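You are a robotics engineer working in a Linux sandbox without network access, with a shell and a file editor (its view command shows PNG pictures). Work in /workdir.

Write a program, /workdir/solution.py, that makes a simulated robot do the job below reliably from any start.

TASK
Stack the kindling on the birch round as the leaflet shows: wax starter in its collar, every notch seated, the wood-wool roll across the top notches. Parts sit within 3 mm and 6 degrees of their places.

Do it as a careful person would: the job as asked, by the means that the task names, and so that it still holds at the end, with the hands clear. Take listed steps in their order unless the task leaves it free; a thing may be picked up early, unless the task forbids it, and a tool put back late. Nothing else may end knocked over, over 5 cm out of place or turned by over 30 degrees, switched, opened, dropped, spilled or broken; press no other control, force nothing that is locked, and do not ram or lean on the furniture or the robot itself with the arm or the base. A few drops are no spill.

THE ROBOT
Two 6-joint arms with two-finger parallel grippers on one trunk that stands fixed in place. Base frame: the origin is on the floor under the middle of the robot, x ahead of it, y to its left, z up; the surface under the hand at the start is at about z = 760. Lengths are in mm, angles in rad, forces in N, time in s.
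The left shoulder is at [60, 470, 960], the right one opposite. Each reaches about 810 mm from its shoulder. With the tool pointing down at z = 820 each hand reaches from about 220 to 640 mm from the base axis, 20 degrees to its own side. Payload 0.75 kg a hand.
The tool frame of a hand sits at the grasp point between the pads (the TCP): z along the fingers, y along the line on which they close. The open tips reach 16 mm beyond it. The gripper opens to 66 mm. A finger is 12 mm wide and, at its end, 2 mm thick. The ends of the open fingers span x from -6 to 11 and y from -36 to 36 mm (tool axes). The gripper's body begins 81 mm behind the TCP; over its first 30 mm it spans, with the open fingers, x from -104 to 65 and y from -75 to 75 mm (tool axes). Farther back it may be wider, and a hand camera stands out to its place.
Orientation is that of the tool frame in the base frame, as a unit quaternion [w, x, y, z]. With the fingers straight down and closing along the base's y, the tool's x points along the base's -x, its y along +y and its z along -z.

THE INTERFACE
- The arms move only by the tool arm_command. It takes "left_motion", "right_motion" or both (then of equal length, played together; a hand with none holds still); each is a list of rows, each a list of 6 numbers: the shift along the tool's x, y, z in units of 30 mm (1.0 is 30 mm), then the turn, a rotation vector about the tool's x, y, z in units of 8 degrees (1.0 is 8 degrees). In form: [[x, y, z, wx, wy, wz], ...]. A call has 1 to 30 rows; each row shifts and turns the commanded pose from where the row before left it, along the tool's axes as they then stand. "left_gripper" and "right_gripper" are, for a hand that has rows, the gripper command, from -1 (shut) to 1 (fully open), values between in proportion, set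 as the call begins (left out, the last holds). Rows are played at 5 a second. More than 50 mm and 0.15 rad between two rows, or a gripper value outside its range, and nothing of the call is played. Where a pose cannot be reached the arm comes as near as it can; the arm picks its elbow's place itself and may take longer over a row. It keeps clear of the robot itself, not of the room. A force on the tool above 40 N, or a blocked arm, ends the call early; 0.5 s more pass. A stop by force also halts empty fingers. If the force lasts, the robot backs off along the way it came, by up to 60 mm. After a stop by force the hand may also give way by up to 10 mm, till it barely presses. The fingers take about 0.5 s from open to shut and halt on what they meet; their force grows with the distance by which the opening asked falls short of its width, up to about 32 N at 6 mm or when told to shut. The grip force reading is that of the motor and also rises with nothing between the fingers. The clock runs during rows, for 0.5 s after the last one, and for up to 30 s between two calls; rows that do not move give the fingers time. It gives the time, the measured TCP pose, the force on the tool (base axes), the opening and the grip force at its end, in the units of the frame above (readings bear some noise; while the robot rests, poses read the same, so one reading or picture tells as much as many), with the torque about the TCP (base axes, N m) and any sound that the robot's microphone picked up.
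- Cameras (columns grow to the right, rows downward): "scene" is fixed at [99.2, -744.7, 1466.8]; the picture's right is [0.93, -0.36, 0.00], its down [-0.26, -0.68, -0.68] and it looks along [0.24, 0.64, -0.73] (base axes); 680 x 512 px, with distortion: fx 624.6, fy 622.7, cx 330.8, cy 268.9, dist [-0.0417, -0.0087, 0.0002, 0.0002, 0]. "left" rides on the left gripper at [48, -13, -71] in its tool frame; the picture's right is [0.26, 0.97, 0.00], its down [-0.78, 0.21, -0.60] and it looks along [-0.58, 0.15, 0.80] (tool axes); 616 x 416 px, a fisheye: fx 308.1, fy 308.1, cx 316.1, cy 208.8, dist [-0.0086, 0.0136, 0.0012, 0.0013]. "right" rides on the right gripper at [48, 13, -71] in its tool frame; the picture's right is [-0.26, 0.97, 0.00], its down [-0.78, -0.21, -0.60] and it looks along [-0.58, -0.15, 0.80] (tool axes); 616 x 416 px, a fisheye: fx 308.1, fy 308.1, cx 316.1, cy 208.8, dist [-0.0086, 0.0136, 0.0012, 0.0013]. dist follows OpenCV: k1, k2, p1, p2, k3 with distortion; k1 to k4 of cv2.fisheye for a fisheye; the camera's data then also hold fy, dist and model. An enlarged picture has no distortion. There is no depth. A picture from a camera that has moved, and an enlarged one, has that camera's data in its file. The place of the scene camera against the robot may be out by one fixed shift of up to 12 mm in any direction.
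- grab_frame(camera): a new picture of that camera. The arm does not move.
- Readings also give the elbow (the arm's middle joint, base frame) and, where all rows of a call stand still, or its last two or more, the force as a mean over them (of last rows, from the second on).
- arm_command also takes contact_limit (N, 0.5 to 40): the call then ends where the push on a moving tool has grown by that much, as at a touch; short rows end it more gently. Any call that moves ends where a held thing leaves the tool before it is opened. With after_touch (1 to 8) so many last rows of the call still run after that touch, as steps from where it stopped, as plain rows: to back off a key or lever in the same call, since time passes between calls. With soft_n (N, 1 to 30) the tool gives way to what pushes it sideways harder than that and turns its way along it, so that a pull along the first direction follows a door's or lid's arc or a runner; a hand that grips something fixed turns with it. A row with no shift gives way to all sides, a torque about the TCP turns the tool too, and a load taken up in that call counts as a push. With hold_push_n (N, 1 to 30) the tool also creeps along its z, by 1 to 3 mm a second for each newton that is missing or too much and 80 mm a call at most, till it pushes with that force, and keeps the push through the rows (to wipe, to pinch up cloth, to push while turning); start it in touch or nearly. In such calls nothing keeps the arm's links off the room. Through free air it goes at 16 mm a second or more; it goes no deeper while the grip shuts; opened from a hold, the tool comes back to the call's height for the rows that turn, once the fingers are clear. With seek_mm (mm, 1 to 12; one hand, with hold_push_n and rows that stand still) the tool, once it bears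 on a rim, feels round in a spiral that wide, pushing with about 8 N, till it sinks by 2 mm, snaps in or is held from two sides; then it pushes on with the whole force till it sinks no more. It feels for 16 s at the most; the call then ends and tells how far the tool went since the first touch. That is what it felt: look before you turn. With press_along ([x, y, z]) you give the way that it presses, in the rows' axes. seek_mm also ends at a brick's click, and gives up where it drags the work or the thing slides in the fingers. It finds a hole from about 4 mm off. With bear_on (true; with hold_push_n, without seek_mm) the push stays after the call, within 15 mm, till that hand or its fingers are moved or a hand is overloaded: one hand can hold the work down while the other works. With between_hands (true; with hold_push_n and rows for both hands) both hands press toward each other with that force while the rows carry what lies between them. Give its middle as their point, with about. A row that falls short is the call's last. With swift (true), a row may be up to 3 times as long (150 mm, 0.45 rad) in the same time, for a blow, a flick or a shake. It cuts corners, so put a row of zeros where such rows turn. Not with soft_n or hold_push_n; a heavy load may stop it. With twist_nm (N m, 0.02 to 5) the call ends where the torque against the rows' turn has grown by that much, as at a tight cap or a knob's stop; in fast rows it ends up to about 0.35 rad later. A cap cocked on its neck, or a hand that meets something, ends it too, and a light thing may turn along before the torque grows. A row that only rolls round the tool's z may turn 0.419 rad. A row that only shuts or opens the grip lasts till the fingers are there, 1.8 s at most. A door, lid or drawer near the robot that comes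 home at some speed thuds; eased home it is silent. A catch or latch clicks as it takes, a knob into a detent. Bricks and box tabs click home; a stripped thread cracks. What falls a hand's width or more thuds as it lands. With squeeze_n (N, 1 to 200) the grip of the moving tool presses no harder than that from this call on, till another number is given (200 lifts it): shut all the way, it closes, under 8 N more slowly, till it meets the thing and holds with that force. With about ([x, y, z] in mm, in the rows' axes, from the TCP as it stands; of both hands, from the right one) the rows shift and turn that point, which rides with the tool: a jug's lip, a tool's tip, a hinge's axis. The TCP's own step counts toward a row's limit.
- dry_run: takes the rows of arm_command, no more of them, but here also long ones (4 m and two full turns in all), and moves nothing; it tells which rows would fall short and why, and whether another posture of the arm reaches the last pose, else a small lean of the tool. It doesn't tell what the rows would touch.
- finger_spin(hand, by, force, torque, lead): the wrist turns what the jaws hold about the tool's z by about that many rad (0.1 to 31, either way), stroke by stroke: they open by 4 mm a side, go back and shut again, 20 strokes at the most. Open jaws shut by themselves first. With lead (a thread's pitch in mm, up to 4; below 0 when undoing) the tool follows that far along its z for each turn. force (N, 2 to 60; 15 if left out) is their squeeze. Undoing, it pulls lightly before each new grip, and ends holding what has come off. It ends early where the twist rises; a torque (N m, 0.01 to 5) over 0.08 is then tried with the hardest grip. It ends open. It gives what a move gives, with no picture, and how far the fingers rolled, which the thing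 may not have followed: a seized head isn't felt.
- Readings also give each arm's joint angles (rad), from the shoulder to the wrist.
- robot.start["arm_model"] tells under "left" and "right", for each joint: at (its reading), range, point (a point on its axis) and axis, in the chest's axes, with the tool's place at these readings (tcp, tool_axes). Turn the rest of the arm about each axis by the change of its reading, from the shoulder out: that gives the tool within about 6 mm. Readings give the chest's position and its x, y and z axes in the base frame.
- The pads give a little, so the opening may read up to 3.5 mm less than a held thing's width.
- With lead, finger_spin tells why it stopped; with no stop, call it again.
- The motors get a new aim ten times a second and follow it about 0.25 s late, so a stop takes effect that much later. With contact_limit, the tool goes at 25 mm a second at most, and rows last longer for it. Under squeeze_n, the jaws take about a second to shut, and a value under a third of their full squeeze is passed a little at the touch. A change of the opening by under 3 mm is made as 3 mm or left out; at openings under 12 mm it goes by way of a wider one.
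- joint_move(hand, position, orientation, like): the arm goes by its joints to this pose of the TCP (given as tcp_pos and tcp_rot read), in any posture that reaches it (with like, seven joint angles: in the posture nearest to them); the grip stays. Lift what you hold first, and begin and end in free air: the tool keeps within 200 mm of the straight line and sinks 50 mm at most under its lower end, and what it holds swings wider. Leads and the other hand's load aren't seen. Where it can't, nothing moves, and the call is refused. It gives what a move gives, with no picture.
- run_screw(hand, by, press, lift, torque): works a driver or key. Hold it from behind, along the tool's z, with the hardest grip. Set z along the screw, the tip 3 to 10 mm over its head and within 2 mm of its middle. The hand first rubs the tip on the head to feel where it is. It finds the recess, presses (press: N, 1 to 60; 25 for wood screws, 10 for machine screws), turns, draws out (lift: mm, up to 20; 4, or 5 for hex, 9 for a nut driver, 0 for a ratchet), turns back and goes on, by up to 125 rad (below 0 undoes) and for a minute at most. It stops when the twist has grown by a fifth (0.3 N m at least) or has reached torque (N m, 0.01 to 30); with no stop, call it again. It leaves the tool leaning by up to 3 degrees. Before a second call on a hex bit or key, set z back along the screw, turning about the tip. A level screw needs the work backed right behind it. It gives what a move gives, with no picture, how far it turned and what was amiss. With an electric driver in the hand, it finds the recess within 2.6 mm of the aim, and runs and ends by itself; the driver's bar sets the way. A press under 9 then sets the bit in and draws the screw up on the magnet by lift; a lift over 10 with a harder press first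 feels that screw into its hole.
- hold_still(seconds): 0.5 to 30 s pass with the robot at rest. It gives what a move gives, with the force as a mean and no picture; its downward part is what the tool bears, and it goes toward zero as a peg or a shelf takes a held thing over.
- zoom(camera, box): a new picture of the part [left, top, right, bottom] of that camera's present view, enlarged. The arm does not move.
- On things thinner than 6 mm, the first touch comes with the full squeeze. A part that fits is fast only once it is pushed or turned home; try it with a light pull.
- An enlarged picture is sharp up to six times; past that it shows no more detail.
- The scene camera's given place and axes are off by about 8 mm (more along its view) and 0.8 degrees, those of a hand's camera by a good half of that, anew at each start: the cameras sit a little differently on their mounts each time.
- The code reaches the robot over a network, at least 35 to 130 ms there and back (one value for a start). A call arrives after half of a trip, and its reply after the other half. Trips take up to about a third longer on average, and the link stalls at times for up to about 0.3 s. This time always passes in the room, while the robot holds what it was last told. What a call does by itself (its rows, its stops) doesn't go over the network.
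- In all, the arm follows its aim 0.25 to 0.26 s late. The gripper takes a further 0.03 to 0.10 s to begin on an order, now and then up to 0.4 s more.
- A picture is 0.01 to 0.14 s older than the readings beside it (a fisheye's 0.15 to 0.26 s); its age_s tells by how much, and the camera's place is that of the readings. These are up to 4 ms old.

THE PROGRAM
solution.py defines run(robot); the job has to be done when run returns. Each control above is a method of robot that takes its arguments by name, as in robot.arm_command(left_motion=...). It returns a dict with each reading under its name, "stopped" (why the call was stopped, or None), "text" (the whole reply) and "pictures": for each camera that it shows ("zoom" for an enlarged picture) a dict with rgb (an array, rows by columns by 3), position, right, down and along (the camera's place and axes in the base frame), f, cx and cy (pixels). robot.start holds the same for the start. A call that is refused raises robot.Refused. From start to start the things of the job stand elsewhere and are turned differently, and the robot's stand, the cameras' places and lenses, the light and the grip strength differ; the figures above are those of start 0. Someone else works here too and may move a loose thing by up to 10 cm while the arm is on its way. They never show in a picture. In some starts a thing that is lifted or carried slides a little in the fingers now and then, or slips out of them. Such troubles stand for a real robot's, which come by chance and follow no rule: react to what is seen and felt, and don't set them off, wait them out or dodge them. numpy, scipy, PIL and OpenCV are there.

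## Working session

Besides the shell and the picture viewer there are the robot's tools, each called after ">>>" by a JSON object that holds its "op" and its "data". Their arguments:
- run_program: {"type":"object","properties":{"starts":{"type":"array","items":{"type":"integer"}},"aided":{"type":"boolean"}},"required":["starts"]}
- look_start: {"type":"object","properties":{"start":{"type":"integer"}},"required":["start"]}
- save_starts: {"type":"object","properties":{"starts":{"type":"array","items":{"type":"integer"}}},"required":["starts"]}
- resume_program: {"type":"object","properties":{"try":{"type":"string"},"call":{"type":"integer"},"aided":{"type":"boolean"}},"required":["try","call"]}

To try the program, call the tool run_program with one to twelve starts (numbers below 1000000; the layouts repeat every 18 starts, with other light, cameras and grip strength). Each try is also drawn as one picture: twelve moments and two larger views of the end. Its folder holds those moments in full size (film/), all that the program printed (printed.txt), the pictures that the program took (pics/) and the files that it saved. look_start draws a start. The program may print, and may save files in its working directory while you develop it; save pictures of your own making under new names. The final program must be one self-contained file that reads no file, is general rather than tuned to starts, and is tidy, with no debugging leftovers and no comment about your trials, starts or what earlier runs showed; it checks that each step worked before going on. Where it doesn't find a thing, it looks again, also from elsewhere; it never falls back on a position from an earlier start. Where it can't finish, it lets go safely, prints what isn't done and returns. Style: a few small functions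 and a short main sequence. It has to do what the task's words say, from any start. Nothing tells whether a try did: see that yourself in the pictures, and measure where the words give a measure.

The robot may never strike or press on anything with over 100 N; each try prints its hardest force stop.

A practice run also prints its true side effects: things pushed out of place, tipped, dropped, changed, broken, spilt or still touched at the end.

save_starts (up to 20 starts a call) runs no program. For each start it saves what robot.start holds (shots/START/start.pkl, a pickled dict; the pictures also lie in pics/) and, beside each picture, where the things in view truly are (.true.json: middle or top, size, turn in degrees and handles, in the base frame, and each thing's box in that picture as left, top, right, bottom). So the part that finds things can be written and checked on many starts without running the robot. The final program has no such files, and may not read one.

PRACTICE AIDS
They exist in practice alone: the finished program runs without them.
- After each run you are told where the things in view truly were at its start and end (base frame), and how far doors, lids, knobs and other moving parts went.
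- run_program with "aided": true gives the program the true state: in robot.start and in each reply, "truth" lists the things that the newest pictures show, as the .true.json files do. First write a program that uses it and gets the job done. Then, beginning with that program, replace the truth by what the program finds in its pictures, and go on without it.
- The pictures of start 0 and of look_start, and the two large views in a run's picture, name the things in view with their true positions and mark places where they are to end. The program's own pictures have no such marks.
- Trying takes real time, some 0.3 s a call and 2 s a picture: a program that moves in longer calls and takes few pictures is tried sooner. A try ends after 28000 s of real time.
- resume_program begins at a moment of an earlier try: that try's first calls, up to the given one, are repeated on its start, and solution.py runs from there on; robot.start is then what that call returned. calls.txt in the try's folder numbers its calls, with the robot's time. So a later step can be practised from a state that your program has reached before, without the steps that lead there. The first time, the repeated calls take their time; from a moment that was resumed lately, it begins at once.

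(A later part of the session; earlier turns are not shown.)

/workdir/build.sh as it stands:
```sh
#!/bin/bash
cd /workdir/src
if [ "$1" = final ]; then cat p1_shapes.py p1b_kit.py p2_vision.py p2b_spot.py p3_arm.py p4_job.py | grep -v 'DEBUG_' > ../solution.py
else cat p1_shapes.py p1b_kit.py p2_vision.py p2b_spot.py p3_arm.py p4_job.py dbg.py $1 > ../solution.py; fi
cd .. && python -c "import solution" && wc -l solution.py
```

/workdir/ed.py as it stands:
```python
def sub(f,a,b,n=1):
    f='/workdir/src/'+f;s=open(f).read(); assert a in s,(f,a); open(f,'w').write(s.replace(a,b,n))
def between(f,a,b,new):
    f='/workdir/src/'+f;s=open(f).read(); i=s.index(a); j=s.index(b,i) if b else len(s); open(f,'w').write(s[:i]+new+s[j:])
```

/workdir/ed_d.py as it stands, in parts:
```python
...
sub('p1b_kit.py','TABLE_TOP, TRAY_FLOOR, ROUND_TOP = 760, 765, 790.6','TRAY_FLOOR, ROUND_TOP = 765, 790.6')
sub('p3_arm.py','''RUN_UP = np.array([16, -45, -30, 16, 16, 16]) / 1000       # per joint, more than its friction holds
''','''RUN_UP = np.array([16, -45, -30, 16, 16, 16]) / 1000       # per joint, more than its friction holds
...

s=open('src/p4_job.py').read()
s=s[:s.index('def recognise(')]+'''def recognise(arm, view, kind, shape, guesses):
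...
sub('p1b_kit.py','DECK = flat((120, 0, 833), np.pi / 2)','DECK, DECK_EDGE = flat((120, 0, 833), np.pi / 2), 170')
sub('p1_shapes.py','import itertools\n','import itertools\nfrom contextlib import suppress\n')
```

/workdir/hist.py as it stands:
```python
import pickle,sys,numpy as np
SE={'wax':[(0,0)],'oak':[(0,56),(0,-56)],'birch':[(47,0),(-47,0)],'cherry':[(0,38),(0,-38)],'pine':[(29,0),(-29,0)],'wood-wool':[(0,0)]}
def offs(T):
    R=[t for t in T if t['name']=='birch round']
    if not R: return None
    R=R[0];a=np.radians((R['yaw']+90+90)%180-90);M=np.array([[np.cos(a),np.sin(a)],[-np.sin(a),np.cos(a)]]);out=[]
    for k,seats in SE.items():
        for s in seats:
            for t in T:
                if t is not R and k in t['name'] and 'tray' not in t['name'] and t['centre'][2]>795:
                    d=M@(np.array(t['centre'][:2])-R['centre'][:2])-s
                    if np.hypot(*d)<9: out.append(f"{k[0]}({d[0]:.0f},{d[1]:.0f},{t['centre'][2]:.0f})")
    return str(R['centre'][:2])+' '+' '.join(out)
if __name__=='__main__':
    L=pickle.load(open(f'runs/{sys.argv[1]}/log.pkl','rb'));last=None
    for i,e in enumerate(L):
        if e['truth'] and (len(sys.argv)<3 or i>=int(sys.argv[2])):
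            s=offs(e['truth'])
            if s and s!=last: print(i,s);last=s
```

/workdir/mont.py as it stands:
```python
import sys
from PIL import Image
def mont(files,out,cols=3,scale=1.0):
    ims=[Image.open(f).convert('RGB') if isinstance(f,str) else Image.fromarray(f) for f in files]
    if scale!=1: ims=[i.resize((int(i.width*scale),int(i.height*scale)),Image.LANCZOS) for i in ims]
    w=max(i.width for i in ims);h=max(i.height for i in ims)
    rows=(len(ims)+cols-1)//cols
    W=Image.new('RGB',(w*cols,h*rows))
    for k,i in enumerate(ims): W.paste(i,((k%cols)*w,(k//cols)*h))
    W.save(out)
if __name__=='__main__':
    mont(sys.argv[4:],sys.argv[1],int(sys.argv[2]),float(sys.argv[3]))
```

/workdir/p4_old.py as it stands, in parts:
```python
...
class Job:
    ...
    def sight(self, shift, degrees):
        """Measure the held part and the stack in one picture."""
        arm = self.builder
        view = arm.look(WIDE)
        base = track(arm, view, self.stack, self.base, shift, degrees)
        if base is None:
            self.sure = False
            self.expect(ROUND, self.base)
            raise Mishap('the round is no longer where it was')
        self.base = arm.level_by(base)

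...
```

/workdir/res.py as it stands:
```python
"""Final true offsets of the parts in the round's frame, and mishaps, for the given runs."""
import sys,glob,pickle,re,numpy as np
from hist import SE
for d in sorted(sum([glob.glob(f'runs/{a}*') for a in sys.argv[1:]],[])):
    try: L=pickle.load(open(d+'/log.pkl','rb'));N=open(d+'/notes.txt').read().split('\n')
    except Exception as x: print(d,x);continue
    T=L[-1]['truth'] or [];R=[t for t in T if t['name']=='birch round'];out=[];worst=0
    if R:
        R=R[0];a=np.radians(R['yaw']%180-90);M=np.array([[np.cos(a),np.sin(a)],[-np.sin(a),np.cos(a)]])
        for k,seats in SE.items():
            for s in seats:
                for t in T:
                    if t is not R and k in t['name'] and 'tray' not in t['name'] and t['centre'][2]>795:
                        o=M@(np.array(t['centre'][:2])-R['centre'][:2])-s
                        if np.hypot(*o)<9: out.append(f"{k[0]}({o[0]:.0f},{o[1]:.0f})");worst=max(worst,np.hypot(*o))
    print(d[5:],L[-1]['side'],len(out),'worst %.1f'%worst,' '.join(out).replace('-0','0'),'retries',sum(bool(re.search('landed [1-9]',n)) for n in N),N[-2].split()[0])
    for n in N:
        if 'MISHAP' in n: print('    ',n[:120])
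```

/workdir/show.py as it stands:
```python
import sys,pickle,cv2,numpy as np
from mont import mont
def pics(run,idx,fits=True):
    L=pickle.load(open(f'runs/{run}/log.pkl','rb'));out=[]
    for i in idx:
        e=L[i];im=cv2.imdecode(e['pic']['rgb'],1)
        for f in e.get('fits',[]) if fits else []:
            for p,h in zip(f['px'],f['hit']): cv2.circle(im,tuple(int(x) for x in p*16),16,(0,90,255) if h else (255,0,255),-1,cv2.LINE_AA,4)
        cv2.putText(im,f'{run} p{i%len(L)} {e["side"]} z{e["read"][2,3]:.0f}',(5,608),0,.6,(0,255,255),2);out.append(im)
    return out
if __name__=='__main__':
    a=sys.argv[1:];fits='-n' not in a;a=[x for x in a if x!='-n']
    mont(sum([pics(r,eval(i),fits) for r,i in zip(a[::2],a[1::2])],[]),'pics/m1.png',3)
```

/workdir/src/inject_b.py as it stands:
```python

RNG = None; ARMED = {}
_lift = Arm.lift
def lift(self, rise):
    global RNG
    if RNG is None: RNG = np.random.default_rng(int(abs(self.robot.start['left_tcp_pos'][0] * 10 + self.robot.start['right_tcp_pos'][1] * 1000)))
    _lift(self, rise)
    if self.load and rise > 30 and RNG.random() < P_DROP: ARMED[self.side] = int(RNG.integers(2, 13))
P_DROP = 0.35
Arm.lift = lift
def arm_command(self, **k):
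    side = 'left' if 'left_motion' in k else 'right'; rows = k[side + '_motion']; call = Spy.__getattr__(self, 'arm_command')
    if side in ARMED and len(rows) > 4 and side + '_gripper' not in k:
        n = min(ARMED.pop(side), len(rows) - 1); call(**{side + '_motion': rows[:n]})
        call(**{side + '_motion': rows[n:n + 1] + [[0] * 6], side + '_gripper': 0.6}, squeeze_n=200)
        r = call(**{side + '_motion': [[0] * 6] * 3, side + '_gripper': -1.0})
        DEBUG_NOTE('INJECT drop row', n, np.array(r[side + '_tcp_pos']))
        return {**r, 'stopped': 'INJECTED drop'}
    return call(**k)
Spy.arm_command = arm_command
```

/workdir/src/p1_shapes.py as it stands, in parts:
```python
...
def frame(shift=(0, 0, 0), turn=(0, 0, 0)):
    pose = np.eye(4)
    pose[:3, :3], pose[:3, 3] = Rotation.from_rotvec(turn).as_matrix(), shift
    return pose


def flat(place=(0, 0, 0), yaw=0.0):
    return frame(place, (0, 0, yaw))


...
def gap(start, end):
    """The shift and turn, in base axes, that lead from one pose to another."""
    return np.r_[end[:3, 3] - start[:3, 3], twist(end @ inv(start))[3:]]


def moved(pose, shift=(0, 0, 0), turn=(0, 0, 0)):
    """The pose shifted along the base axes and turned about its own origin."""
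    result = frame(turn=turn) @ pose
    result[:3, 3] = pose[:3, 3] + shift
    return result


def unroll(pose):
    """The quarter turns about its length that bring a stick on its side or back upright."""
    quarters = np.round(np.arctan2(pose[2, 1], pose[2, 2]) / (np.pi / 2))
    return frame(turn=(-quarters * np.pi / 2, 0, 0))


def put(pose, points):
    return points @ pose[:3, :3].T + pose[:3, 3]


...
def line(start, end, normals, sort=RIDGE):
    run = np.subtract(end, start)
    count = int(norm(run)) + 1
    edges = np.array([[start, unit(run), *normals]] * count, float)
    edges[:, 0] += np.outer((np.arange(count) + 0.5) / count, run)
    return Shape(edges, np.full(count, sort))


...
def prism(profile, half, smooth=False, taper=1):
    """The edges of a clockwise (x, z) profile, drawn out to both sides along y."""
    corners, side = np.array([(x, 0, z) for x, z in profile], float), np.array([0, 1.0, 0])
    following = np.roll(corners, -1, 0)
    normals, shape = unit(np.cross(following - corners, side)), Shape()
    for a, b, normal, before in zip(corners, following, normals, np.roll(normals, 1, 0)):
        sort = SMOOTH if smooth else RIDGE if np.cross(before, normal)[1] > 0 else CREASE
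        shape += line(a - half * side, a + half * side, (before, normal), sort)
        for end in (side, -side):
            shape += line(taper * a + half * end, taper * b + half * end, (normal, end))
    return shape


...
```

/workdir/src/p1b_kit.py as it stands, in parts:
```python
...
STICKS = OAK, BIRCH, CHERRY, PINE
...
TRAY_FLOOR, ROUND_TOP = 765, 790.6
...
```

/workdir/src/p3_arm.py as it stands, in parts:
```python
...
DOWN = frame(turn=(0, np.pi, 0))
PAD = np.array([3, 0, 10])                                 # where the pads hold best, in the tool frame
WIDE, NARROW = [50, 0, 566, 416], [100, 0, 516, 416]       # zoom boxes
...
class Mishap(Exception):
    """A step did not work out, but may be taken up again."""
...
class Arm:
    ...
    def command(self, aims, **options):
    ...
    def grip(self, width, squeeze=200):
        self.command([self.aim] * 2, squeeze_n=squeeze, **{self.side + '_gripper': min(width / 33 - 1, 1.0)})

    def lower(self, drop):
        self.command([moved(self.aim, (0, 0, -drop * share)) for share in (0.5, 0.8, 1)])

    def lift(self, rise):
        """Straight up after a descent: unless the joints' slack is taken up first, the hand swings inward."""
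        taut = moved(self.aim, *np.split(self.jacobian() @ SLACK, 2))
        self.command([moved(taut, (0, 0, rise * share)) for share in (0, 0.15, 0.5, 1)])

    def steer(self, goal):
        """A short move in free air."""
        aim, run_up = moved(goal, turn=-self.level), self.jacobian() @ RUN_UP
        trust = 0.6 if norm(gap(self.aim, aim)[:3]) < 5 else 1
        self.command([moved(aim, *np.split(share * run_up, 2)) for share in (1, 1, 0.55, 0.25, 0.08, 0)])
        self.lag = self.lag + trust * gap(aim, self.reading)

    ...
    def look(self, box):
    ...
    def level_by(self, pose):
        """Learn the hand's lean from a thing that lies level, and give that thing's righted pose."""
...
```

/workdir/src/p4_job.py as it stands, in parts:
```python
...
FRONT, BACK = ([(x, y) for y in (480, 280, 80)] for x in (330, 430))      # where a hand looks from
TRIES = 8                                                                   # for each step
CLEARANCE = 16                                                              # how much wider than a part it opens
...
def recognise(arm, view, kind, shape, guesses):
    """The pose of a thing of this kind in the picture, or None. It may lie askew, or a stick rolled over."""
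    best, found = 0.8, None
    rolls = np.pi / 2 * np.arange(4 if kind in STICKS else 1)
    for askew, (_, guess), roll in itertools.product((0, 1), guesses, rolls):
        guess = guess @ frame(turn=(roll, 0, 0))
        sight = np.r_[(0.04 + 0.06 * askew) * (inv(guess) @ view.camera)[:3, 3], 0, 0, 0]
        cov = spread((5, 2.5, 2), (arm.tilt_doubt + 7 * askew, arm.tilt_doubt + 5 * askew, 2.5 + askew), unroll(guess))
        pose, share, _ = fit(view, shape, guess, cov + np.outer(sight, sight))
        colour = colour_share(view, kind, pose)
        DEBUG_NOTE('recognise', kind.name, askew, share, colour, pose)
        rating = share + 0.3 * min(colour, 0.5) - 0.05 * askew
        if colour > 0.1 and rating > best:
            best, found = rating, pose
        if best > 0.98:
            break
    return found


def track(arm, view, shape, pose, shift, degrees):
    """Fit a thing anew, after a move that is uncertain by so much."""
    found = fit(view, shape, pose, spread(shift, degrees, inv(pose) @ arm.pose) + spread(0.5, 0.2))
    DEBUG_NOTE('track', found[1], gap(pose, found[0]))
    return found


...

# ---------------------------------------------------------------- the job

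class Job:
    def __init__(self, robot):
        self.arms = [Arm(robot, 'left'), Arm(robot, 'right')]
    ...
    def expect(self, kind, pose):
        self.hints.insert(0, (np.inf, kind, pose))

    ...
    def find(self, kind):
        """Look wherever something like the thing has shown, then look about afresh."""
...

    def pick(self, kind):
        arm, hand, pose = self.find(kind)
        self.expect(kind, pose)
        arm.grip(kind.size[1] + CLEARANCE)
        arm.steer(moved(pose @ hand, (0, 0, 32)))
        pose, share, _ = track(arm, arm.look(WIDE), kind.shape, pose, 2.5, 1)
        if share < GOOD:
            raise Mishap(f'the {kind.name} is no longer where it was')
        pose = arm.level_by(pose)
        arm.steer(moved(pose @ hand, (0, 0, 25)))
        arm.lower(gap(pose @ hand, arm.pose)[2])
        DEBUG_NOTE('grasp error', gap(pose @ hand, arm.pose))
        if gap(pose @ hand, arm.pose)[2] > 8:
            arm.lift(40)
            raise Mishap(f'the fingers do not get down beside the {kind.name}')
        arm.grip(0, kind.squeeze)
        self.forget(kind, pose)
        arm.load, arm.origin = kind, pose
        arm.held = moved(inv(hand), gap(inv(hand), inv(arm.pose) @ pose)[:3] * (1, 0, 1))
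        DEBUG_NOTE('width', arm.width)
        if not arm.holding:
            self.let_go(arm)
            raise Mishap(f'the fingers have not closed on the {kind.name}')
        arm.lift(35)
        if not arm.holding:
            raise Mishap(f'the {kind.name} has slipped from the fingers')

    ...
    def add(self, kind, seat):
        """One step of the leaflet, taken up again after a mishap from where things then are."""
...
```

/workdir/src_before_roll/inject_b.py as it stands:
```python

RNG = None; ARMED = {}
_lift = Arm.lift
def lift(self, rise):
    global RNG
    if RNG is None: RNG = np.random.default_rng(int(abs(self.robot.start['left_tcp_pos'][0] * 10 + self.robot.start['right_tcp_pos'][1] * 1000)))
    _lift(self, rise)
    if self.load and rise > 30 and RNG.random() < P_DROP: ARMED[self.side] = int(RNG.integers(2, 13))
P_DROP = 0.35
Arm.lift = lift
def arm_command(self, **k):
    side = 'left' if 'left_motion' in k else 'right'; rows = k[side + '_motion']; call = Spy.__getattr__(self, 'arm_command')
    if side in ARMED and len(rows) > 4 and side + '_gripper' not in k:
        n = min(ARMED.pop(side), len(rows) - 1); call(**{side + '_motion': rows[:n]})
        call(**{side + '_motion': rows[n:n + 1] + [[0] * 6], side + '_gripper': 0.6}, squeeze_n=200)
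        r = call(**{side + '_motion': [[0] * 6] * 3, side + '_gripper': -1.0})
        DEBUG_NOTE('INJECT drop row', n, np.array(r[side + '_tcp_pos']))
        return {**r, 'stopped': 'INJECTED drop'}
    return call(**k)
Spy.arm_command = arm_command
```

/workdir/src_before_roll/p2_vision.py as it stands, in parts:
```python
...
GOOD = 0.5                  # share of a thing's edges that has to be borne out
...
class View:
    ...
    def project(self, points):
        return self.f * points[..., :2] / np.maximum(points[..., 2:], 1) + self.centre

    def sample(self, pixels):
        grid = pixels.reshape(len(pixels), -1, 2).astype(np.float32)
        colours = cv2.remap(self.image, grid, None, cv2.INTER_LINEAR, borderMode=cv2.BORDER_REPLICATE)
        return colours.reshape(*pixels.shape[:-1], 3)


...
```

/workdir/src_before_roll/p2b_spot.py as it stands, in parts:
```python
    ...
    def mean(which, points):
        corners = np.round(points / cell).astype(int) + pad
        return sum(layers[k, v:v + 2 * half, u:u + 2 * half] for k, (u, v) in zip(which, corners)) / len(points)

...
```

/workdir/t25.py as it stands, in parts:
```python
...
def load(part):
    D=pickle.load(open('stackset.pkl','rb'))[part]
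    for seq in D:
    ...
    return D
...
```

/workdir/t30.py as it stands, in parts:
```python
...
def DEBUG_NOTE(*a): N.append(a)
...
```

```bash
cd /workdir && python - <<'E'
from ed import *
sub('p1_shapes.py','''    """The edges of a clockwise (x, z) profile, drawn out to both sides along y."""
''','''    """The edges of a clockwise (x, z) profile, drawn out to both sides along y.

    The far edge of a flat side is left out where that side is seen almost edge-on.
    """
''')
sub('p1_shapes.py',"shape += line(taper * a + half * end, taper * b + half * end, (normal, end))",
"faces = normal, end + (0 if smooth else 0.15) * normal\n            shape += line(taper * a + half * end, taper * b + half * end, faces)")
between('p4_job.py','    def pick(self, kind):','        arm.grip(0, kind.squeeze)','''    def pick(self, kind):
        arm, hand, pose = self.find(kind)
        self.expect(kind, pose)
        arm.grip(kind.size[1] + CLEARANCE)
        arm.steer(moved(pose @ hand, (0, 0, 32)))
        pose, share, _ = track(arm, arm.look(WIDE), kind.shape, pose, 2.5, 1)
        if share < GOOD:
            raise Mishap(f'the {kind.name} is no longer where it was')
        pose = arm.level_by(pose)
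        if pose[2, 2] < 0.7:
            roll_over(arm, pose)
            raise Mishap(f'the {kind.name} did not lie upright')
        arm.steer(moved(pose @ hand, (0, 0, 25)))
        with suppress(Mishap):
            arm.lower(gap(pose @ hand, arm.pose)[2])
        DEBUG_NOTE('grasp error', gap(pose @ hand, arm.pose))
        if gap(pose @ hand, arm.pose)[2] > 8:
            arm.lift(30)
            if kind in STICKS and pose[2, 3] < ROUND_TOP:
                make_room(arm, pose)
            raise Mishap(f'the fingers did not get down beside the {kind.name}')
''')
sub('p4_job.py','''

# ---------------------------------------------------------------- the job
''','''

# ---------------------------------------------------------------- sticks that have fallen awkwardly

def stroke(arm, pose, width, start, offsets):
    """Bear on a stick's top with the fingertips, clear of its notches, and draw them across it."""
    top = pose @ unroll(pose) @ frame((14.5, start, 10.5))
    tips = top @ DOWN @ frame(-TIP)
    arm.grip(width)
    arm.steer(moved(tips, (0, 0, 12)))
    arm.lower(gap(tips, arm.pose)[2] + 3)
    arm.command([moved(arm.aim, offset * top[:3, 1]) for offset in offsets])
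    arm.lift(35)


def roll_over(arm, pose):
    """Roll a stick by a quarter turn toward its underside."""
    way = 1 if unroll(pose)[2, 1] < 0 else -1
    stroke(arm, pose, 0, 3 * way, way * np.arange(4, 37, 4))


def make_room(arm, pose):
    """Slide a stick to both sides and back, which pushes a close neighbour out of the fingers' way."""
    stroke(arm, pose, 12, 0, 25 * np.sin(np.linspace(0, 2.1 * np.pi, 22)))


# ---------------------------------------------------------------- the job
''')
sub('p3_arm.py',"PAD = np.array([3, 0, 10])                                 # where the pads hold best, in the tool frame","PAD, TIP = np.array([[3, 0, 10], [3, 0, 16]])              # where the pads hold best, and where they end")
sub('p4_job.py',"TRIES = 8  ","TRIES = 12 ")
E
python - <<'E'
from dev import *
for r in (1,2,3):
    p=flat(yaw=.3)@frame(turn=(r*np.pi/2,0,0));u=unroll(p);print(r,'underside in levelled frame',(inv(p@u)@p)[:3,2]*-1,'way',1 if u[2,1]<0 else -1)
E
export OMP_NUM_THREADS=1; (timeout 570 python t33.py "[(0,3)]" > o1.txt &  timeout 570 python t30.py 020_start20 018_start10 018_start26 > o2.txt; wait); cat o1.txt o2.txt
```

```text
1 underside in levelled frame [ 0.  1. -0.] way 1
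2 underside in levelled frame [0. 0. 1.] way 1
3 underside in levelled frame [-0. -1. -0.] way -1
(0, 3) far  -3 share [0.69 0.77 0.95] roll [-0.8  0.1  0.9  1.9  2.1] pitch sd 0.6 xyz sd [0.7 0.2 1.2]
(0, 3) far  0 share [0.71 0.83 0.95] roll [-1.8 -0.7  0.1  1.1  1.5] pitch sd 0.4 xyz sd [0.6 0.2 1. ]
(0, 3) far  3 share [0.65 0.84 0.94] roll [-2.5 -1.3 -0.7  0.1  0.4] pitch sd 0.5 xyz sd [0.6 0.3 1. ]
(0, 3) near -3 share [0.82 0.88 0.96] roll [0.4 0.5 2.2 3.  3.1] pitch sd 0.4 xyz sd [0.2 0.3 0.6]
(0, 3) near 0 share [0.71 0.85 0.96] roll [-0.4 -0.3  0.   0.5  0.7] pitch sd 0.2 xyz sd [0.3 0.2 0.6]
(0, 3) near 3 share [0.53 0.85 0.94] roll [-2.6 -2.4 -2.  -0.2  0. ] pitch sd 0.3 xyz sd [0.2 0.4 0.6]
020_start20 28 birch stick true tilt 0 -> (7, 14) {0: 0.91, 1: 0.69, 2: 0.72, 3: 0.48} 21 3.2s
020_start20 30 birch stick true tilt 0 -> (8, 17) {0: 0.9, 1: 0.7, 2: 0.64, 3: 0.73} 21 2.8s
020_start20 45 cherry stick true tilt 0 -> (12, 21) {0: 0.96, 1: 0.48, 2: 0.68, 3: 0.43} 21 2.9s
020_start20 47 cherry stick true tilt 90 -> (100, 20) {0: 0.72, 1: 0.88, 2: 0.59, 3: 0.47} 40 5.8s
020_start20 48 cherry stick true tilt 90 -> (100, 19) {0: 0.69, 1: 0.94, 2: 0.63, 3: 0.34} 22 3.0s
020_start20 50 cherry stick true tilt 90 -> (90, 11) {0: 0.68, 1: 0.86} 2 0.5s
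020_start20 52 cherry stick true tilt 90 -> (98, 15) {0: 0.64, 1: 0.92, 2: 0.66, 3: 0.66} 22 3.0s
020_start20 59 cherry stick true tilt 90 -> (98, 16) {0: 0.58, 1: 0.96, 2: 0.4, 3: 0.62} 22 3.6s
020_start20 62 cherry stick true tilt 90 -> (98, 13) {0: 0.57, 1: 0.91, 2: 0.45, 3: 0.58} 22 3.1s
020_start20 69 cherry stick true tilt 90 -> (98, 15) {0: 0.65, 1: 0.93, 2: 0.52, 3: 0.48} 22 3.4s
020_start20 71 cherry stick true tilt 90 -> (101, 15) {0: 0.65, 1: 0.96, 2: 0.55, 3: 0.5} 22 3.0s
020_start20 83 cherry stick true tilt 90 -> (103, 23) {0: 0.6, 1: 0.86, 2: 0.57, 3: 0.57} 40 6.1s
020_start20 93 cherry stick true tilt 90 -> (103, 24) {0: 0.6, 1: 0.88, 2: 0.55, 3: 0.53} 22 3.4s
020_start20 106 cherry stick true tilt 90 -> (103, 23) {0: 0.66, 1: 0.84, 2: 0.57, 3: 0.47} 40 6.3s
020_start20 121 cherry stick true tilt 90 -> (103, 24) {0: 0.72, 1: 0.88, 2: 0.69, 3: 0.67} 40 5.2s
020_start20 123 cherry stick true tilt 90 -> (105, 20) {0: 0.64, 1: 0.93, 2: 0.63, 3: 0.37} 22 3.6s
020_start20 125 cherry stick true tilt 90 -> (106, 22) {0: 0.67, 1: 0.93, 2: 0.67, 3: 0.34} 22 3.4s
020_start20 23 looks
018_start10 34 birch stick true tilt 0 -> (0, 1) {0: 0.7, 1: 0.6, 2: 0.51, 3: 0.64} 40 5.5s
018_start10 12 looks
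018_start26 61 pine stick true tilt 0 -> (0, 15) {0: 0.73, 1: 0.35, 2: 0.52, 3: 0.56} 40 4.2s
018_start26 11 looks
```

```bash
cd /workdir && python show.py 018_start10 "[34,35]" 018_start26 "[61]"
```

```text
(no output)
```

View /workdir/pics/m1.png

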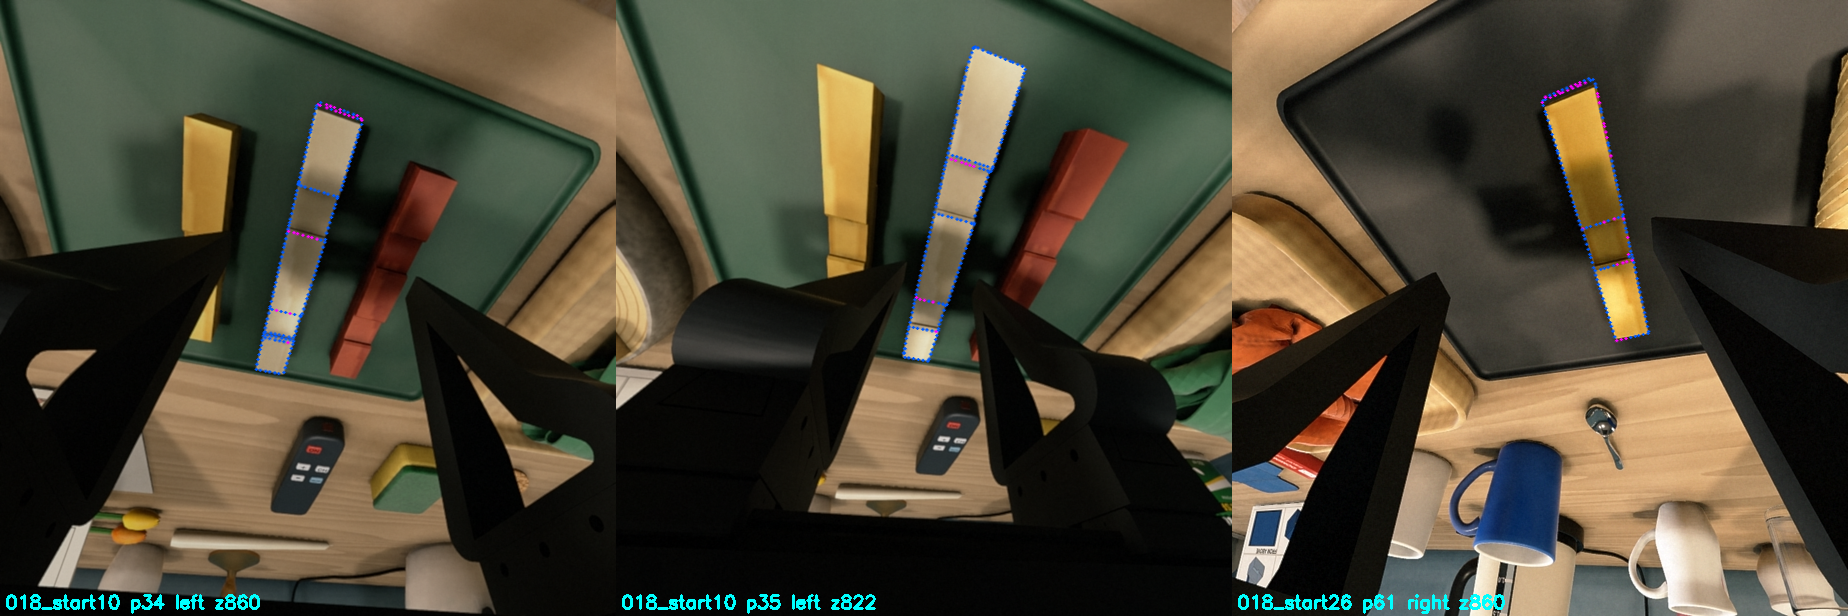

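```bash
cd /workdir && python - <<'E'
from ed import *
sub('p4_job.py',"- 0.05 * askew\n","- 0.05 * (askew + (roll > 0))\n")
s=open('src/inject_b.py').read()
s=s.replace("if self.load and rise > 30 and RNG.random() < P_DROP: ARMED[self.side] = int(RNG.integers(2, 13))",
"step = sum(' STEP' in n for n in NOTES)\n    if self.load in STICKS and self.pose[2, 3] < 840 and rise > 30 and step not in DONE and RNG.random() < P_DROP:\n        ARMED[self.side] = int(RNG.integers(2, 7)); DONE.add(step)").replace("P_DROP = 0.35","P_DROP = 0.75; DONE = set()")
open('src/inject_c.py','w').write(s)
E
cat drops.py; ./build.sh inject_c.py
```

```text
import sys,glob,pickle,re,numpy as np
NM={'wax':'wax','oak':'oak','birch':'birch stick','cherry':'cherry','pine':'pine','wood-wool':'roll'}
for d in sorted(sum([glob.glob(f'runs/{a}*') for a in sys.argv[1:]],[])):
    L=pickle.load(open(d+'/log.pkl','rb'));N=open(d+'/notes.txt').read().split('\n')
    for i,n in enumerate(N):
        if ' STEP ' in n: kind=n.split()[4]
        if 'INJECT drop' in n or ('left the tool' in n and 'MISHAP' in n):
            p=int(n.split()[2][1:])+1;e=L[min(p,len(L)-1)];T=[t for t in e['truth'] if NM[kind] in t['name']];t=min(T,key=lambda t:np.hypot(*(np.array(t['centre'][:2])-e['read'][:2,3]))) if T else None
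            nxt=next((x for x in N[i+2:] if 'MISHAP' in x or ' width ' in x),'')
            print(d[5:],kind,' '.join(n.split()[2:])[:60].replace('INJECT drop ',''),t and (t['centre'],t['yaw'],t['tilt']),'->',' '.join(nxt.split()[2:])[:60])
1023 solution.py
```

>>> {"op": "run_program", "data": {"starts": [20], "aided": true}}

```text
start 20: the program ran to its end; ended at 715 s after 461 calls; force stops 3, the hardest at 55 N; side effects: none; picture: runs/022_start20/film.png
truly, at the start (base frame, mm): birch round middle [411.0, 117.0, 784.0], turned -87.0 degrees; notched oak stick middle [368.0, 513.0, 776.0], turned 176.0 degrees; notched oak stick middle [364.0, -218.0, 776.0], turned -178.0 degrees; notched birch stick middle [365.0, -271.0, 776.0], turned -178.0 degrees; notched birch stick middle [360.0, 407.0, 776.0], turned 176.0 degrees; notched cherry stick middle [364.0, 460.0, 776.0], turned 176.0 degrees; notched cherry stick middle [361.0, -112.0, 776.0], turned -178.0 degrees; notched pine stick middle [362.0, -165.0, 776.0], turned -178.0 degrees; notched pine stick middle [356.0, 354.0, 776.0], turned 176.0 degrees; wax starter middle [322.0, 301.0, 777.0], turned 86.0 degrees; wood-wool roll middle [359.0, -57.0, 779.0], turned 92.0 degrees; black kindling tray middle [362.0, -163.0, 765.0], turned -88.0 degrees; green kindling tray middle [360.0, 405.0, 765.0], turned -94.0 degrees; remote power key middle [550.0, 472.0, 784.0], slid to -0.0 (shut 0.0, open 2.0); kindling leaflet middle [662.0, 120.0, 893.0], turned -91.0 degrees; teaspoon middle [590.0, -240.0, 767.0], turned 170.0 degrees
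truly, at the end (base frame, mm): birch round middle [411.0, 117.0, 784.0], turned -87.0 degrees; notched oak stick middle [409.0, 172.0, 811.0], turned -178.0 degrees; notched oak stick middle [414.0, 60.0, 811.0], turned 3.0 degrees; notched birch stick middle [459.0, 118.0, 825.0], turned -88.0 degrees; notched birch stick middle [365.0, 114.0, 825.0], turned 92.0 degrees; notched cherry stick middle [410.0, 154.0, 839.0], turned -178.0 degrees; notched cherry stick middle [413.0, 78.0, 839.0], turned 2.0 degrees; notched pine stick middle [440.0, 117.0, 853.0], turned -88.0 degrees; notched pine stick middle [382.0, 115.0, 853.0], turned 92.0 degrees; wax starter middle [411.0, 117.0, 802.0], turned 75.0 degrees; wood-wool roll middle [411.0, 116.0, 873.0], turned 92.0 degrees; orange t-shirt middle [366.0, -476.0, 803.0], its own corners (two of the hem, then the upper outer ends) [[409.0, -395.0, 768.0], [435.0, -563.0, 778.0], [382.0, -541.0, 767.0], [365.0, -441.0, 767.0]], the middle of its top edge [308.0, -564.0, 773.0], 19% lying open; green kindling tray middle [361.0, 406.0, 765.0], turned -94.0 degrees; flat t-shirt basket middle [380.0, -465.0, 775.0], turned 90.0 degrees; remote power key middle [550.0, 472.0, 784.0], slid to -0.0 (shut 0.0, open 2.0); remote louder key middle [584.0, 470.0, 784.0], slid to -0.0 (shut 0.0, open 2.0)
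truly, parts that move: remote power key slides from 0 (shut) to 2 (open) mm: -0 at the start, -0 to -0 on the way, -0 at the end; remote louder key slides from 0 (shut) to 2 (open) mm: -0 at the start, -0 to -0 on the way, -0 at the end; remote channel key slides from 0 (shut) to 2 (open) mm: -0 at the start, -0 to -0 on the way, -0 at the end; left table drawer slides from 0 (shut) to 330 (open) mm: 0 at the start, 0 to 0 on the way, 0 at the end; right table drawer slides from 0 (shut) to 330 (open) mm: 0 at the start, 0 to 0 on the way, 0 at the end
real 691 s steps 10 mishaps 12
```

```bash
cd /workdir && cat > story.py <<'E'
import sys,glob,pickle,re,numpy as np
NM={'wax':'wax','oak':'oak','birch':'birch stick','cherry':'cherry','pine':'pine','wood-wool':'roll'}
for d in sorted(sum([glob.glob(f'runs/{a}*') for a in sys.argv[1:]],[])):
    L=pickle.load(open(d+'/log.pkl','rb'));N=open(d+'/notes.txt').read().split('\n');print('==',d[5:])
    for i,n in enumerate(N):
        if ' STEP ' in n: kind=n.split()[4]
        if 'MISHAP' in n or 'MOVE stopped' in n:
            p=int(n.split()[2][1:])+1;e=L[min(p,len(L)-1)];T=[t for t in e['truth'] if NM[kind] in t['name'] and t.get('centre')];t=min(T,key=lambda t:np.hypot(*(np.array(t['centre'][:2])-e['read'][:2,3]))) if T else None
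            near=t and [(u['name'].replace('notched ','')[:5],round(u['centre'][0]-t['centre'][0]),round(u['centre'][1]-t['centre'][1]),u['tilt']) for u in e['truth'] if u is not t and any(k in u['name'] for k in NM.values()) and u.get('centre') and abs(u['centre'][1]-t['centre'][1])<42 and abs(u['centre'][0]-t['centre'][0])<100 and abs(u['centre'][2]-t['centre'][2])<20]
            msg=re.sub(r'stopped in row (\d+).*limit at (\d+).*',r'FORCE row \1 \2N',' '.join(n.split()[4:])).replace('the ','').replace(' stick','')
            if 'MISHAP' in n and 'FORCE' in msg: continue
            print(n.split()[0],f'p{p-1}',kind,'|',msg[:44],'|',*((np.array(t['centre']).astype(int),t['yaw'],'tilt',t['tilt'],*near) if t and 'FORCE' not in msg else ()))
E
python story.py 022; python res.py 022 | cut -c1-250 | head -3
```

```text
== 022_start20
t91 p14 oak | right arm INJECTED drop | [ 351 -199  779] -171.0 tilt 2 ('pine ', 11, 34, 0)
t174 p25 oak | left arm INJECTED drop | [375 482 776] 176.0 tilt 0 ('cherr', -11, -22, 0)
t185 p27 oak | FORCE row 3 52N |
t197 p27 oak | fingers did not get down beside oak | [378 472 776] 174.0 tilt 0 ('cherr', -12, -21, 0)
t208 p29 oak | FORCE row 3 55N |
t220 p29 oak | fingers did not get down beside oak | [378 470 775] 176.0 tilt 90 ('cherr', -13, -39, 0)
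t236 p31 oak | oak did not lie upright | [380 491 776] 176.0 tilt 0
t284 p39 birch | right arm INJECTED drop | [ 368 -271  776] -178.0 tilt 0
t361 p50 birch | FORCE row 3 54N |
t373 p50 birch | fingers did not get down beside birch | [364 404 776] 175.0 tilt 0 ('cherr', 2, 30, 0)
t390 p52 birch | left arm INJECTED drop | [368 405 776] 176.0 tilt 0 ('cherr', -2, 29, 0)
t446 p60 cherry | right arm INJECTED drop | [ 348 -106  776] -166.0 tilt 0
t524 p71 cherry | left arm INJECTED drop | [369 438 776] 176.0 tilt 0
t574 p79 pine | right arm INJECTED drop | [ 365 -164  776] -178.0 tilt 0
t652 p90 pine | left arm INJECTED drop | [364 352 776] 173.0 tilt 0
022_start20 left 10 worst 1.8 w(0,0) o(1,-1) o(0,-1) b(1,-2) b(1,-1) c(1,-1) c(0,-1) p(0,-2) p(0,0) w(0,-1) retries 0 t711
     t91 c50 p14 MISHAP the right arm INJECTED drop
     t174 c103 p25 MISHAP the left arm INJECTED drop
```

```bash
cd /workdir && python - <<'E'
from ed import *
between('p4_job.py','def stroke(arm','\n\n# ---------------------------------------------------------------- the job','''def roll_over(arm, pose, way):
    """Roll a stick by a quarter turn, to the left (1) or right (-1), with the shut fingertips on its top."""
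    top = pose @ unroll(pose) @ frame((14.5, 3 * way, 10.5))
    tips = top @ DOWN @ frame(-TIP)
    arm.grip(0)
    arm.steer(moved(tips, (0, 0, 12)))
    arm.lower(gap(tips, arm.pose)[2] + 3)
    arm.command([moved(arm.aim, way * offset * top[:3, 1]) for offset in range(4, 37, 4)])
    arm.lift(35)


def crowded_side(view, pose):
    """On which side of a stick, left (1) or right (-1), a neighbour covers more of the dark tray."""
    strips = np.array([[(x, y, 9) for x in range(-50, 0, 5)] for y in (22, -22)])
    left, right = view.sample(view.project(put(inv(view.camera) @ pose, strips)))[..., 0].mean(1)
    return 1 if left > right else -1
''')
sub('p4_job.py',"        pose, share, _ = track(arm, arm.look(WIDE), kind.shape, pose, 2.5, 1)","        view = arm.look(WIDE)\n        pose, share, _ = track(arm, view, kind.shape, pose, 2.5, 1)")
sub('p4_job.py',"roll_over(arm, pose)\n","roll_over(arm, pose, 1 if unroll(pose)[2, 1] < 0 else -1)\n")
sub('p4_job.py',"                make_room(arm, pose)\n","                roll_over(arm, pose, crowded_side(view, pose))      # pushes the neighbour aside\n")
E
cat > src/inject_d.py <<'E'

RNG = None; DONE = set(); _pick = Job.pick
def pick(self, kind):
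    global RNG
    if RNG is None: RNG = np.random.default_rng(int(abs(self.arms[0].robot.start['left_tcp_pos'][0] * 10 + self.arms[0].robot.start['right_tcp_pos'][1] * 1000)))
    _pick(self, kind)
    arm = next(a for a in self.arms if a.load); step = sum(' STEP' in n for n in NOTES)
    if kind in STICKS and arm.pose[2, 3] < 840 and step not in DONE:
        DONE.add(step); y = arm.pose[1, 3]
        tray = min((t['centre'][1] for t in STATE['truth'] if 'kindling tray' in t['name']), key=lambda c: abs(c - y), default=self.base[1, 3])
        arm.command([moved(arm.aim, (0, 0, 75)), moved(arm.aim, (RNG.normal() * 8, np.sign(tray - y) * RNG.uniform(25, 70), 75), (0, 0, RNG.normal() * .1))])
        arm.grip(50); arm.grip(0)
        raise Mishap('INJECTED drop')
Job.pick = pick
E
./build.sh inject_d.py
```

```text
1012 solution.py
```

>>> {"op": "run_program", "data": {"starts": [19], "aided": true}}

```text
start 19: the program ran to its end; ended at 910 s after 551 calls; force stops 2, the hardest at 59 N; side effects: none; picture: runs/023_start19/film.png
truly, at the start (base frame, mm): birch round middle [415.0, 121.0, 784.0], turned -91.0 degrees; notched oak stick middle [368.0, 518.0, 776.0], turned 179.0 degrees; notched oak stick middle [370.0, -215.0, 776.0], turned -180.0 degrees; notched birch stick middle [370.0, -268.0, 776.0], turned -180.0 degrees; notched birch stick middle [366.0, 413.0, 776.0], turned 179.0 degrees; notched cherry stick middle [367.0, 465.0, 776.0], turned 179.0 degrees; notched cherry stick middle [370.0, -109.0, 776.0], turned -180.0 degrees; notched pine stick middle [370.0, -162.0, 776.0], turned -180.0 degrees; notched pine stick middle [364.0, 360.0, 776.0], turned 179.0 degrees; wax starter middle [333.0, 304.0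, 777.0], turned 89.0 degrees; wood-wool roll middle [370.0, -54.0, 779.0], turned 90.0 degrees; black kindling tray middle [370.0, -160.0, 765.0], turned -90.0 degrees; green kindling tray middle [366.0, 411.0, 765.0], turned -91.0 degrees; remote power key middle [550.0, 472.0, 784.0], slid to -0.0 (shut 0.0, open 2.0); teaspoon middle [590.0, -240.0, 767.0], turned 170.0 degrees; remote louder key middle [584.0, 470.0, 784.0], slid to -0.0 (shut 0.0, open 2.0)
truly, at the end (base frame, mm): birch round middle [416.0, 121.0, 784.0], turned -91.0 degrees; notched oak stick middle [415.0, 65.0, 811.0], turned 179.0 degrees; notched oak stick middle [417.0, 178.0, 811.0], turned -1.0 degrees; notched birch stick middle [464.0, 121.0, 825.0], turned -91.0 degrees; notched birch stick middle [369.0, 122.0, 825.0], turned -91.0 degrees; notched cherry stick middle [417.0, 160.0, 839.0], turned 180.0 degrees; notched cherry stick middle [416.0, 83.0, 839.0], turned -1.0 degrees; notched pine stick middle [445.0, 121.0, 853.0], turned -90.0 degrees; notched pine stick middle [387.0, 121.0, 853.0], turned 90.0 degrees; wax starter middle [415.0, 122.0, 802.0], turned 74.0 degrees; wood-wool roll middle [416.0, 122.0, 873.0], turned 90.0 degrees; orange t-shirt middle [366.0, -476.0, 803.0], its own corners (two of the hem, then the upper outer ends) [[409.0, -395.0, 768.0], [436.0, -562.0, 778.0], [383.0, -540.0, 767.0], [366.0, -441.0, 767.0]], the middle of its top edge [308.0, -563.0, 773.0], 19% lying open; green kindling tray middle [368.0, 408.0, 765.0], turned -93.0 degrees; flat t-shirt basket middle [380.0, -465.0, 775.0], turned 90.0 degrees; remote power key middle [550.0, 472.0, 784.0], slid to -0.0 (shut 0.0, open 2.0); remote louder key middle [584.0, 470.0,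 784.0], slid to -0.0 (shut 0.0, open 2.0)
truly, parts that move: remote power key slides from 0 (shut) to 2 (open) mm: -0 at the start, -0 to -0 on the way, -0 at the end; remote louder key slides from 0 (shut) to 2 (open) mm: -0 at the start, -0 to -0 on the way, -0 at the end; remote channel key slides from 0 (shut) to 2 (open) mm: -0 at the start, -0 to -0 on the way, -0 at the end; left table drawer slides from 0 (shut) to 330 (open) mm: 0 at the start, 0 to 0 on the way, 0 at the end; remote mute key slides from 0 (shut) to 2 (open) mm: -0 at the start, -0 to -0 on the way, -0 at the end
real 883 s steps 10 mishaps 21
```

```bash
cd /workdir && python story.py 023; python res.py 023 | cut -c1-250 | head -1
```

```text
== 023_start19
t92 p14 oak | INJECTED drop | [381 537 778] 178.0 tilt 113
t125 p17 oak | oak did not lie upright | [381 524 776] 178.0 tilt 180
t141 p19 oak | oak did not lie upright | [381 536 778] 179.0 tilt 111
t154 p21 oak | oak is no longer where it was | [381 536 778] 179.0 tilt 111
t177 p23 oak | oak did not lie upright | [380 564 771] 179.0 tilt 0
t197 p26 oak | FORCE row 3 59N |
t206 p26 oak | fingers did not get down beside oak | [379 563 771] 178.0 tilt 0
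t261 p34 oak | INJECTED drop | [ 376 -133  798] 155.0 tilt 0
t346 p45 birch | INJECTED drop | [ 366 -223  776] -172.0 tilt 0
t423 p56 birch | INJECTED drop | [421 515 787] 100.0 tilt 88
t449 p59 birch | birch did not lie upright | [439 520 786] 98.0 tilt 10
t506 p67 cherry | INJECTED drop | [ 399 -115  775] 164.0 tilt 90
t526 p70 cherry | cherry did not lie upright | [ 399 -116  775] 164.0 tilt 90
t544 p72 cherry | cherry did not lie upright | [ 399 -117  775] 164.0 tilt 90
t565 p74 cherry | cherry did not lie upright | [ 394 -136  776] 165.0 tilt 0 ('pine ', -28, -38, 0)
t645 p85 cherry | INJECTED drop | [385 418 776] 177.0 tilt 0
t697 p93 pine | INJECTED drop | [ 373 -125  775] 138.0 tilt 90
t713 p95 pine | pine did not lie upright | [ 386 -110  776] 138.0 tilt 0
t790 p106 pine | INJECTED drop | [379 451 775] -167.0 tilt 90
t806 p108 pine | pine did not lie upright | [378 452 775] -167.0 tilt 90
t822 p110 pine | pine did not lie upright | [377 450 775] -169.0 tilt 90
t838 p112 pine | FORCE row 9 40N |
023_start19 left 10 worst 1.4 w(-1,1) o(0,1) o(0,0) b(1,1) b(0,0) c(0,1) c(1,0) p(0,1) p(0,-1) w(0,1) retries 0 t905
```

```bash
cd /workdir && grep -E ' p(69|70|71|72|73|74|107|108|109|110|111|112|113|114) ' runs/023_start19/notes.txt | awk '$4!="recognise" || $8>0.75' | cut -c1-150; python show.py 023_start19 "[70,72,74,108,110,112]"
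```

```text
t513 c298 p69 recognise cherry stick 0 0.93 0.73 [400 -119 774 yaw -15 tilt 91.3]
t517 c301 p70 track 0.95 [-0.5 -1.6 0.3 1.2 -0.3 0.0]
t526 c306 p70 MISHAP the cherry stick did not lie upright
t529 c309 p71 recognise cherry stick 0 0.83 0.79 [400 -119 774 yaw -15 tilt 90.5]
t529 c309 p71 recognise cherry stick 0 0.83 0.79 [400 -119 774 yaw -15 tilt 90.4]
t535 c312 p72 track 0.93 [-0.4 -0.4 0.0 0.5 -0.3 0.0]
t544 c317 p72 MISHAP the cherry stick did not lie upright
t547 c320 p73 recognise cherry stick 0 0.79 0.78 [400 -121 774 yaw -15 tilt 91.1]
t547 c320 p73 recognise cherry stick 0 0.79 0.78 [400 -121 774 yaw -15 tilt 91.1]
t547 c320 p73 recognise cherry stick 1 0.85 0.78 [400 -122 774 yaw -15 tilt 92.8]
t547 c320 p73 recognise cherry stick 1 0.86 0.78 [400 -122 774 yaw -15 tilt 92.9]
t557 c323 p74 track 0.96 [-0.5 -1.8 0.4 2.4 -0.7 -0.1]
t565 c328 p74 MISHAP the cherry stick did not lie upright
t794 c478 p107 recognise pine stick 0 0.91 0.67 [381 449 774 yaw 8 tilt 89.9]
t798 c481 p108 track 0.97 [-2.9 2.0 -0.8 0.0 0.4 -0.3]
t806 c486 p108 MISHAP the pine stick did not lie upright
t810 c489 p109 recognise pine stick 0 0.95 0.61 [379 451 775 yaw 8 tilt 90.1]
t814 c492 p110 track 0.96 [-0.9 1.9 -0.3 0.0 0.1 -0.4]
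t822 c497 p110 MISHAP the pine stick did not lie upright
t827 c500 p111 recognise pine stick 0 0.95 0.59 [379 449 775 yaw 6 tilt 90.0]
t830 c503 p112 track 0.97 [-0.4 1.3 0.3 -0.1 0.2 -0.2]
t838 c507 p112 MOVE stopped in row 9 (left hand): the force on the tool passed its limit at 40 N (the readings are from after the stop); the commanded
t838 c507 p112 MISHAP the left arm stopped in row 9 (left hand): the force on the tool passed its limit at 40 N (the readings are from after the stop)
t842 c510 p113 recognise pine stick 0 0.98 0.68 [380 435 776 yaw 6 tilt 0.2]
t846 c513 p114 track 0.88 [0.4 1.9 -1.0 0.4 -0.1 -0.2]
t849 c515 p114 grasp error [0.7 0.9 -0.4 -0.2 -0.1 -0.2]
t850 c516 p114 width 19.10
```

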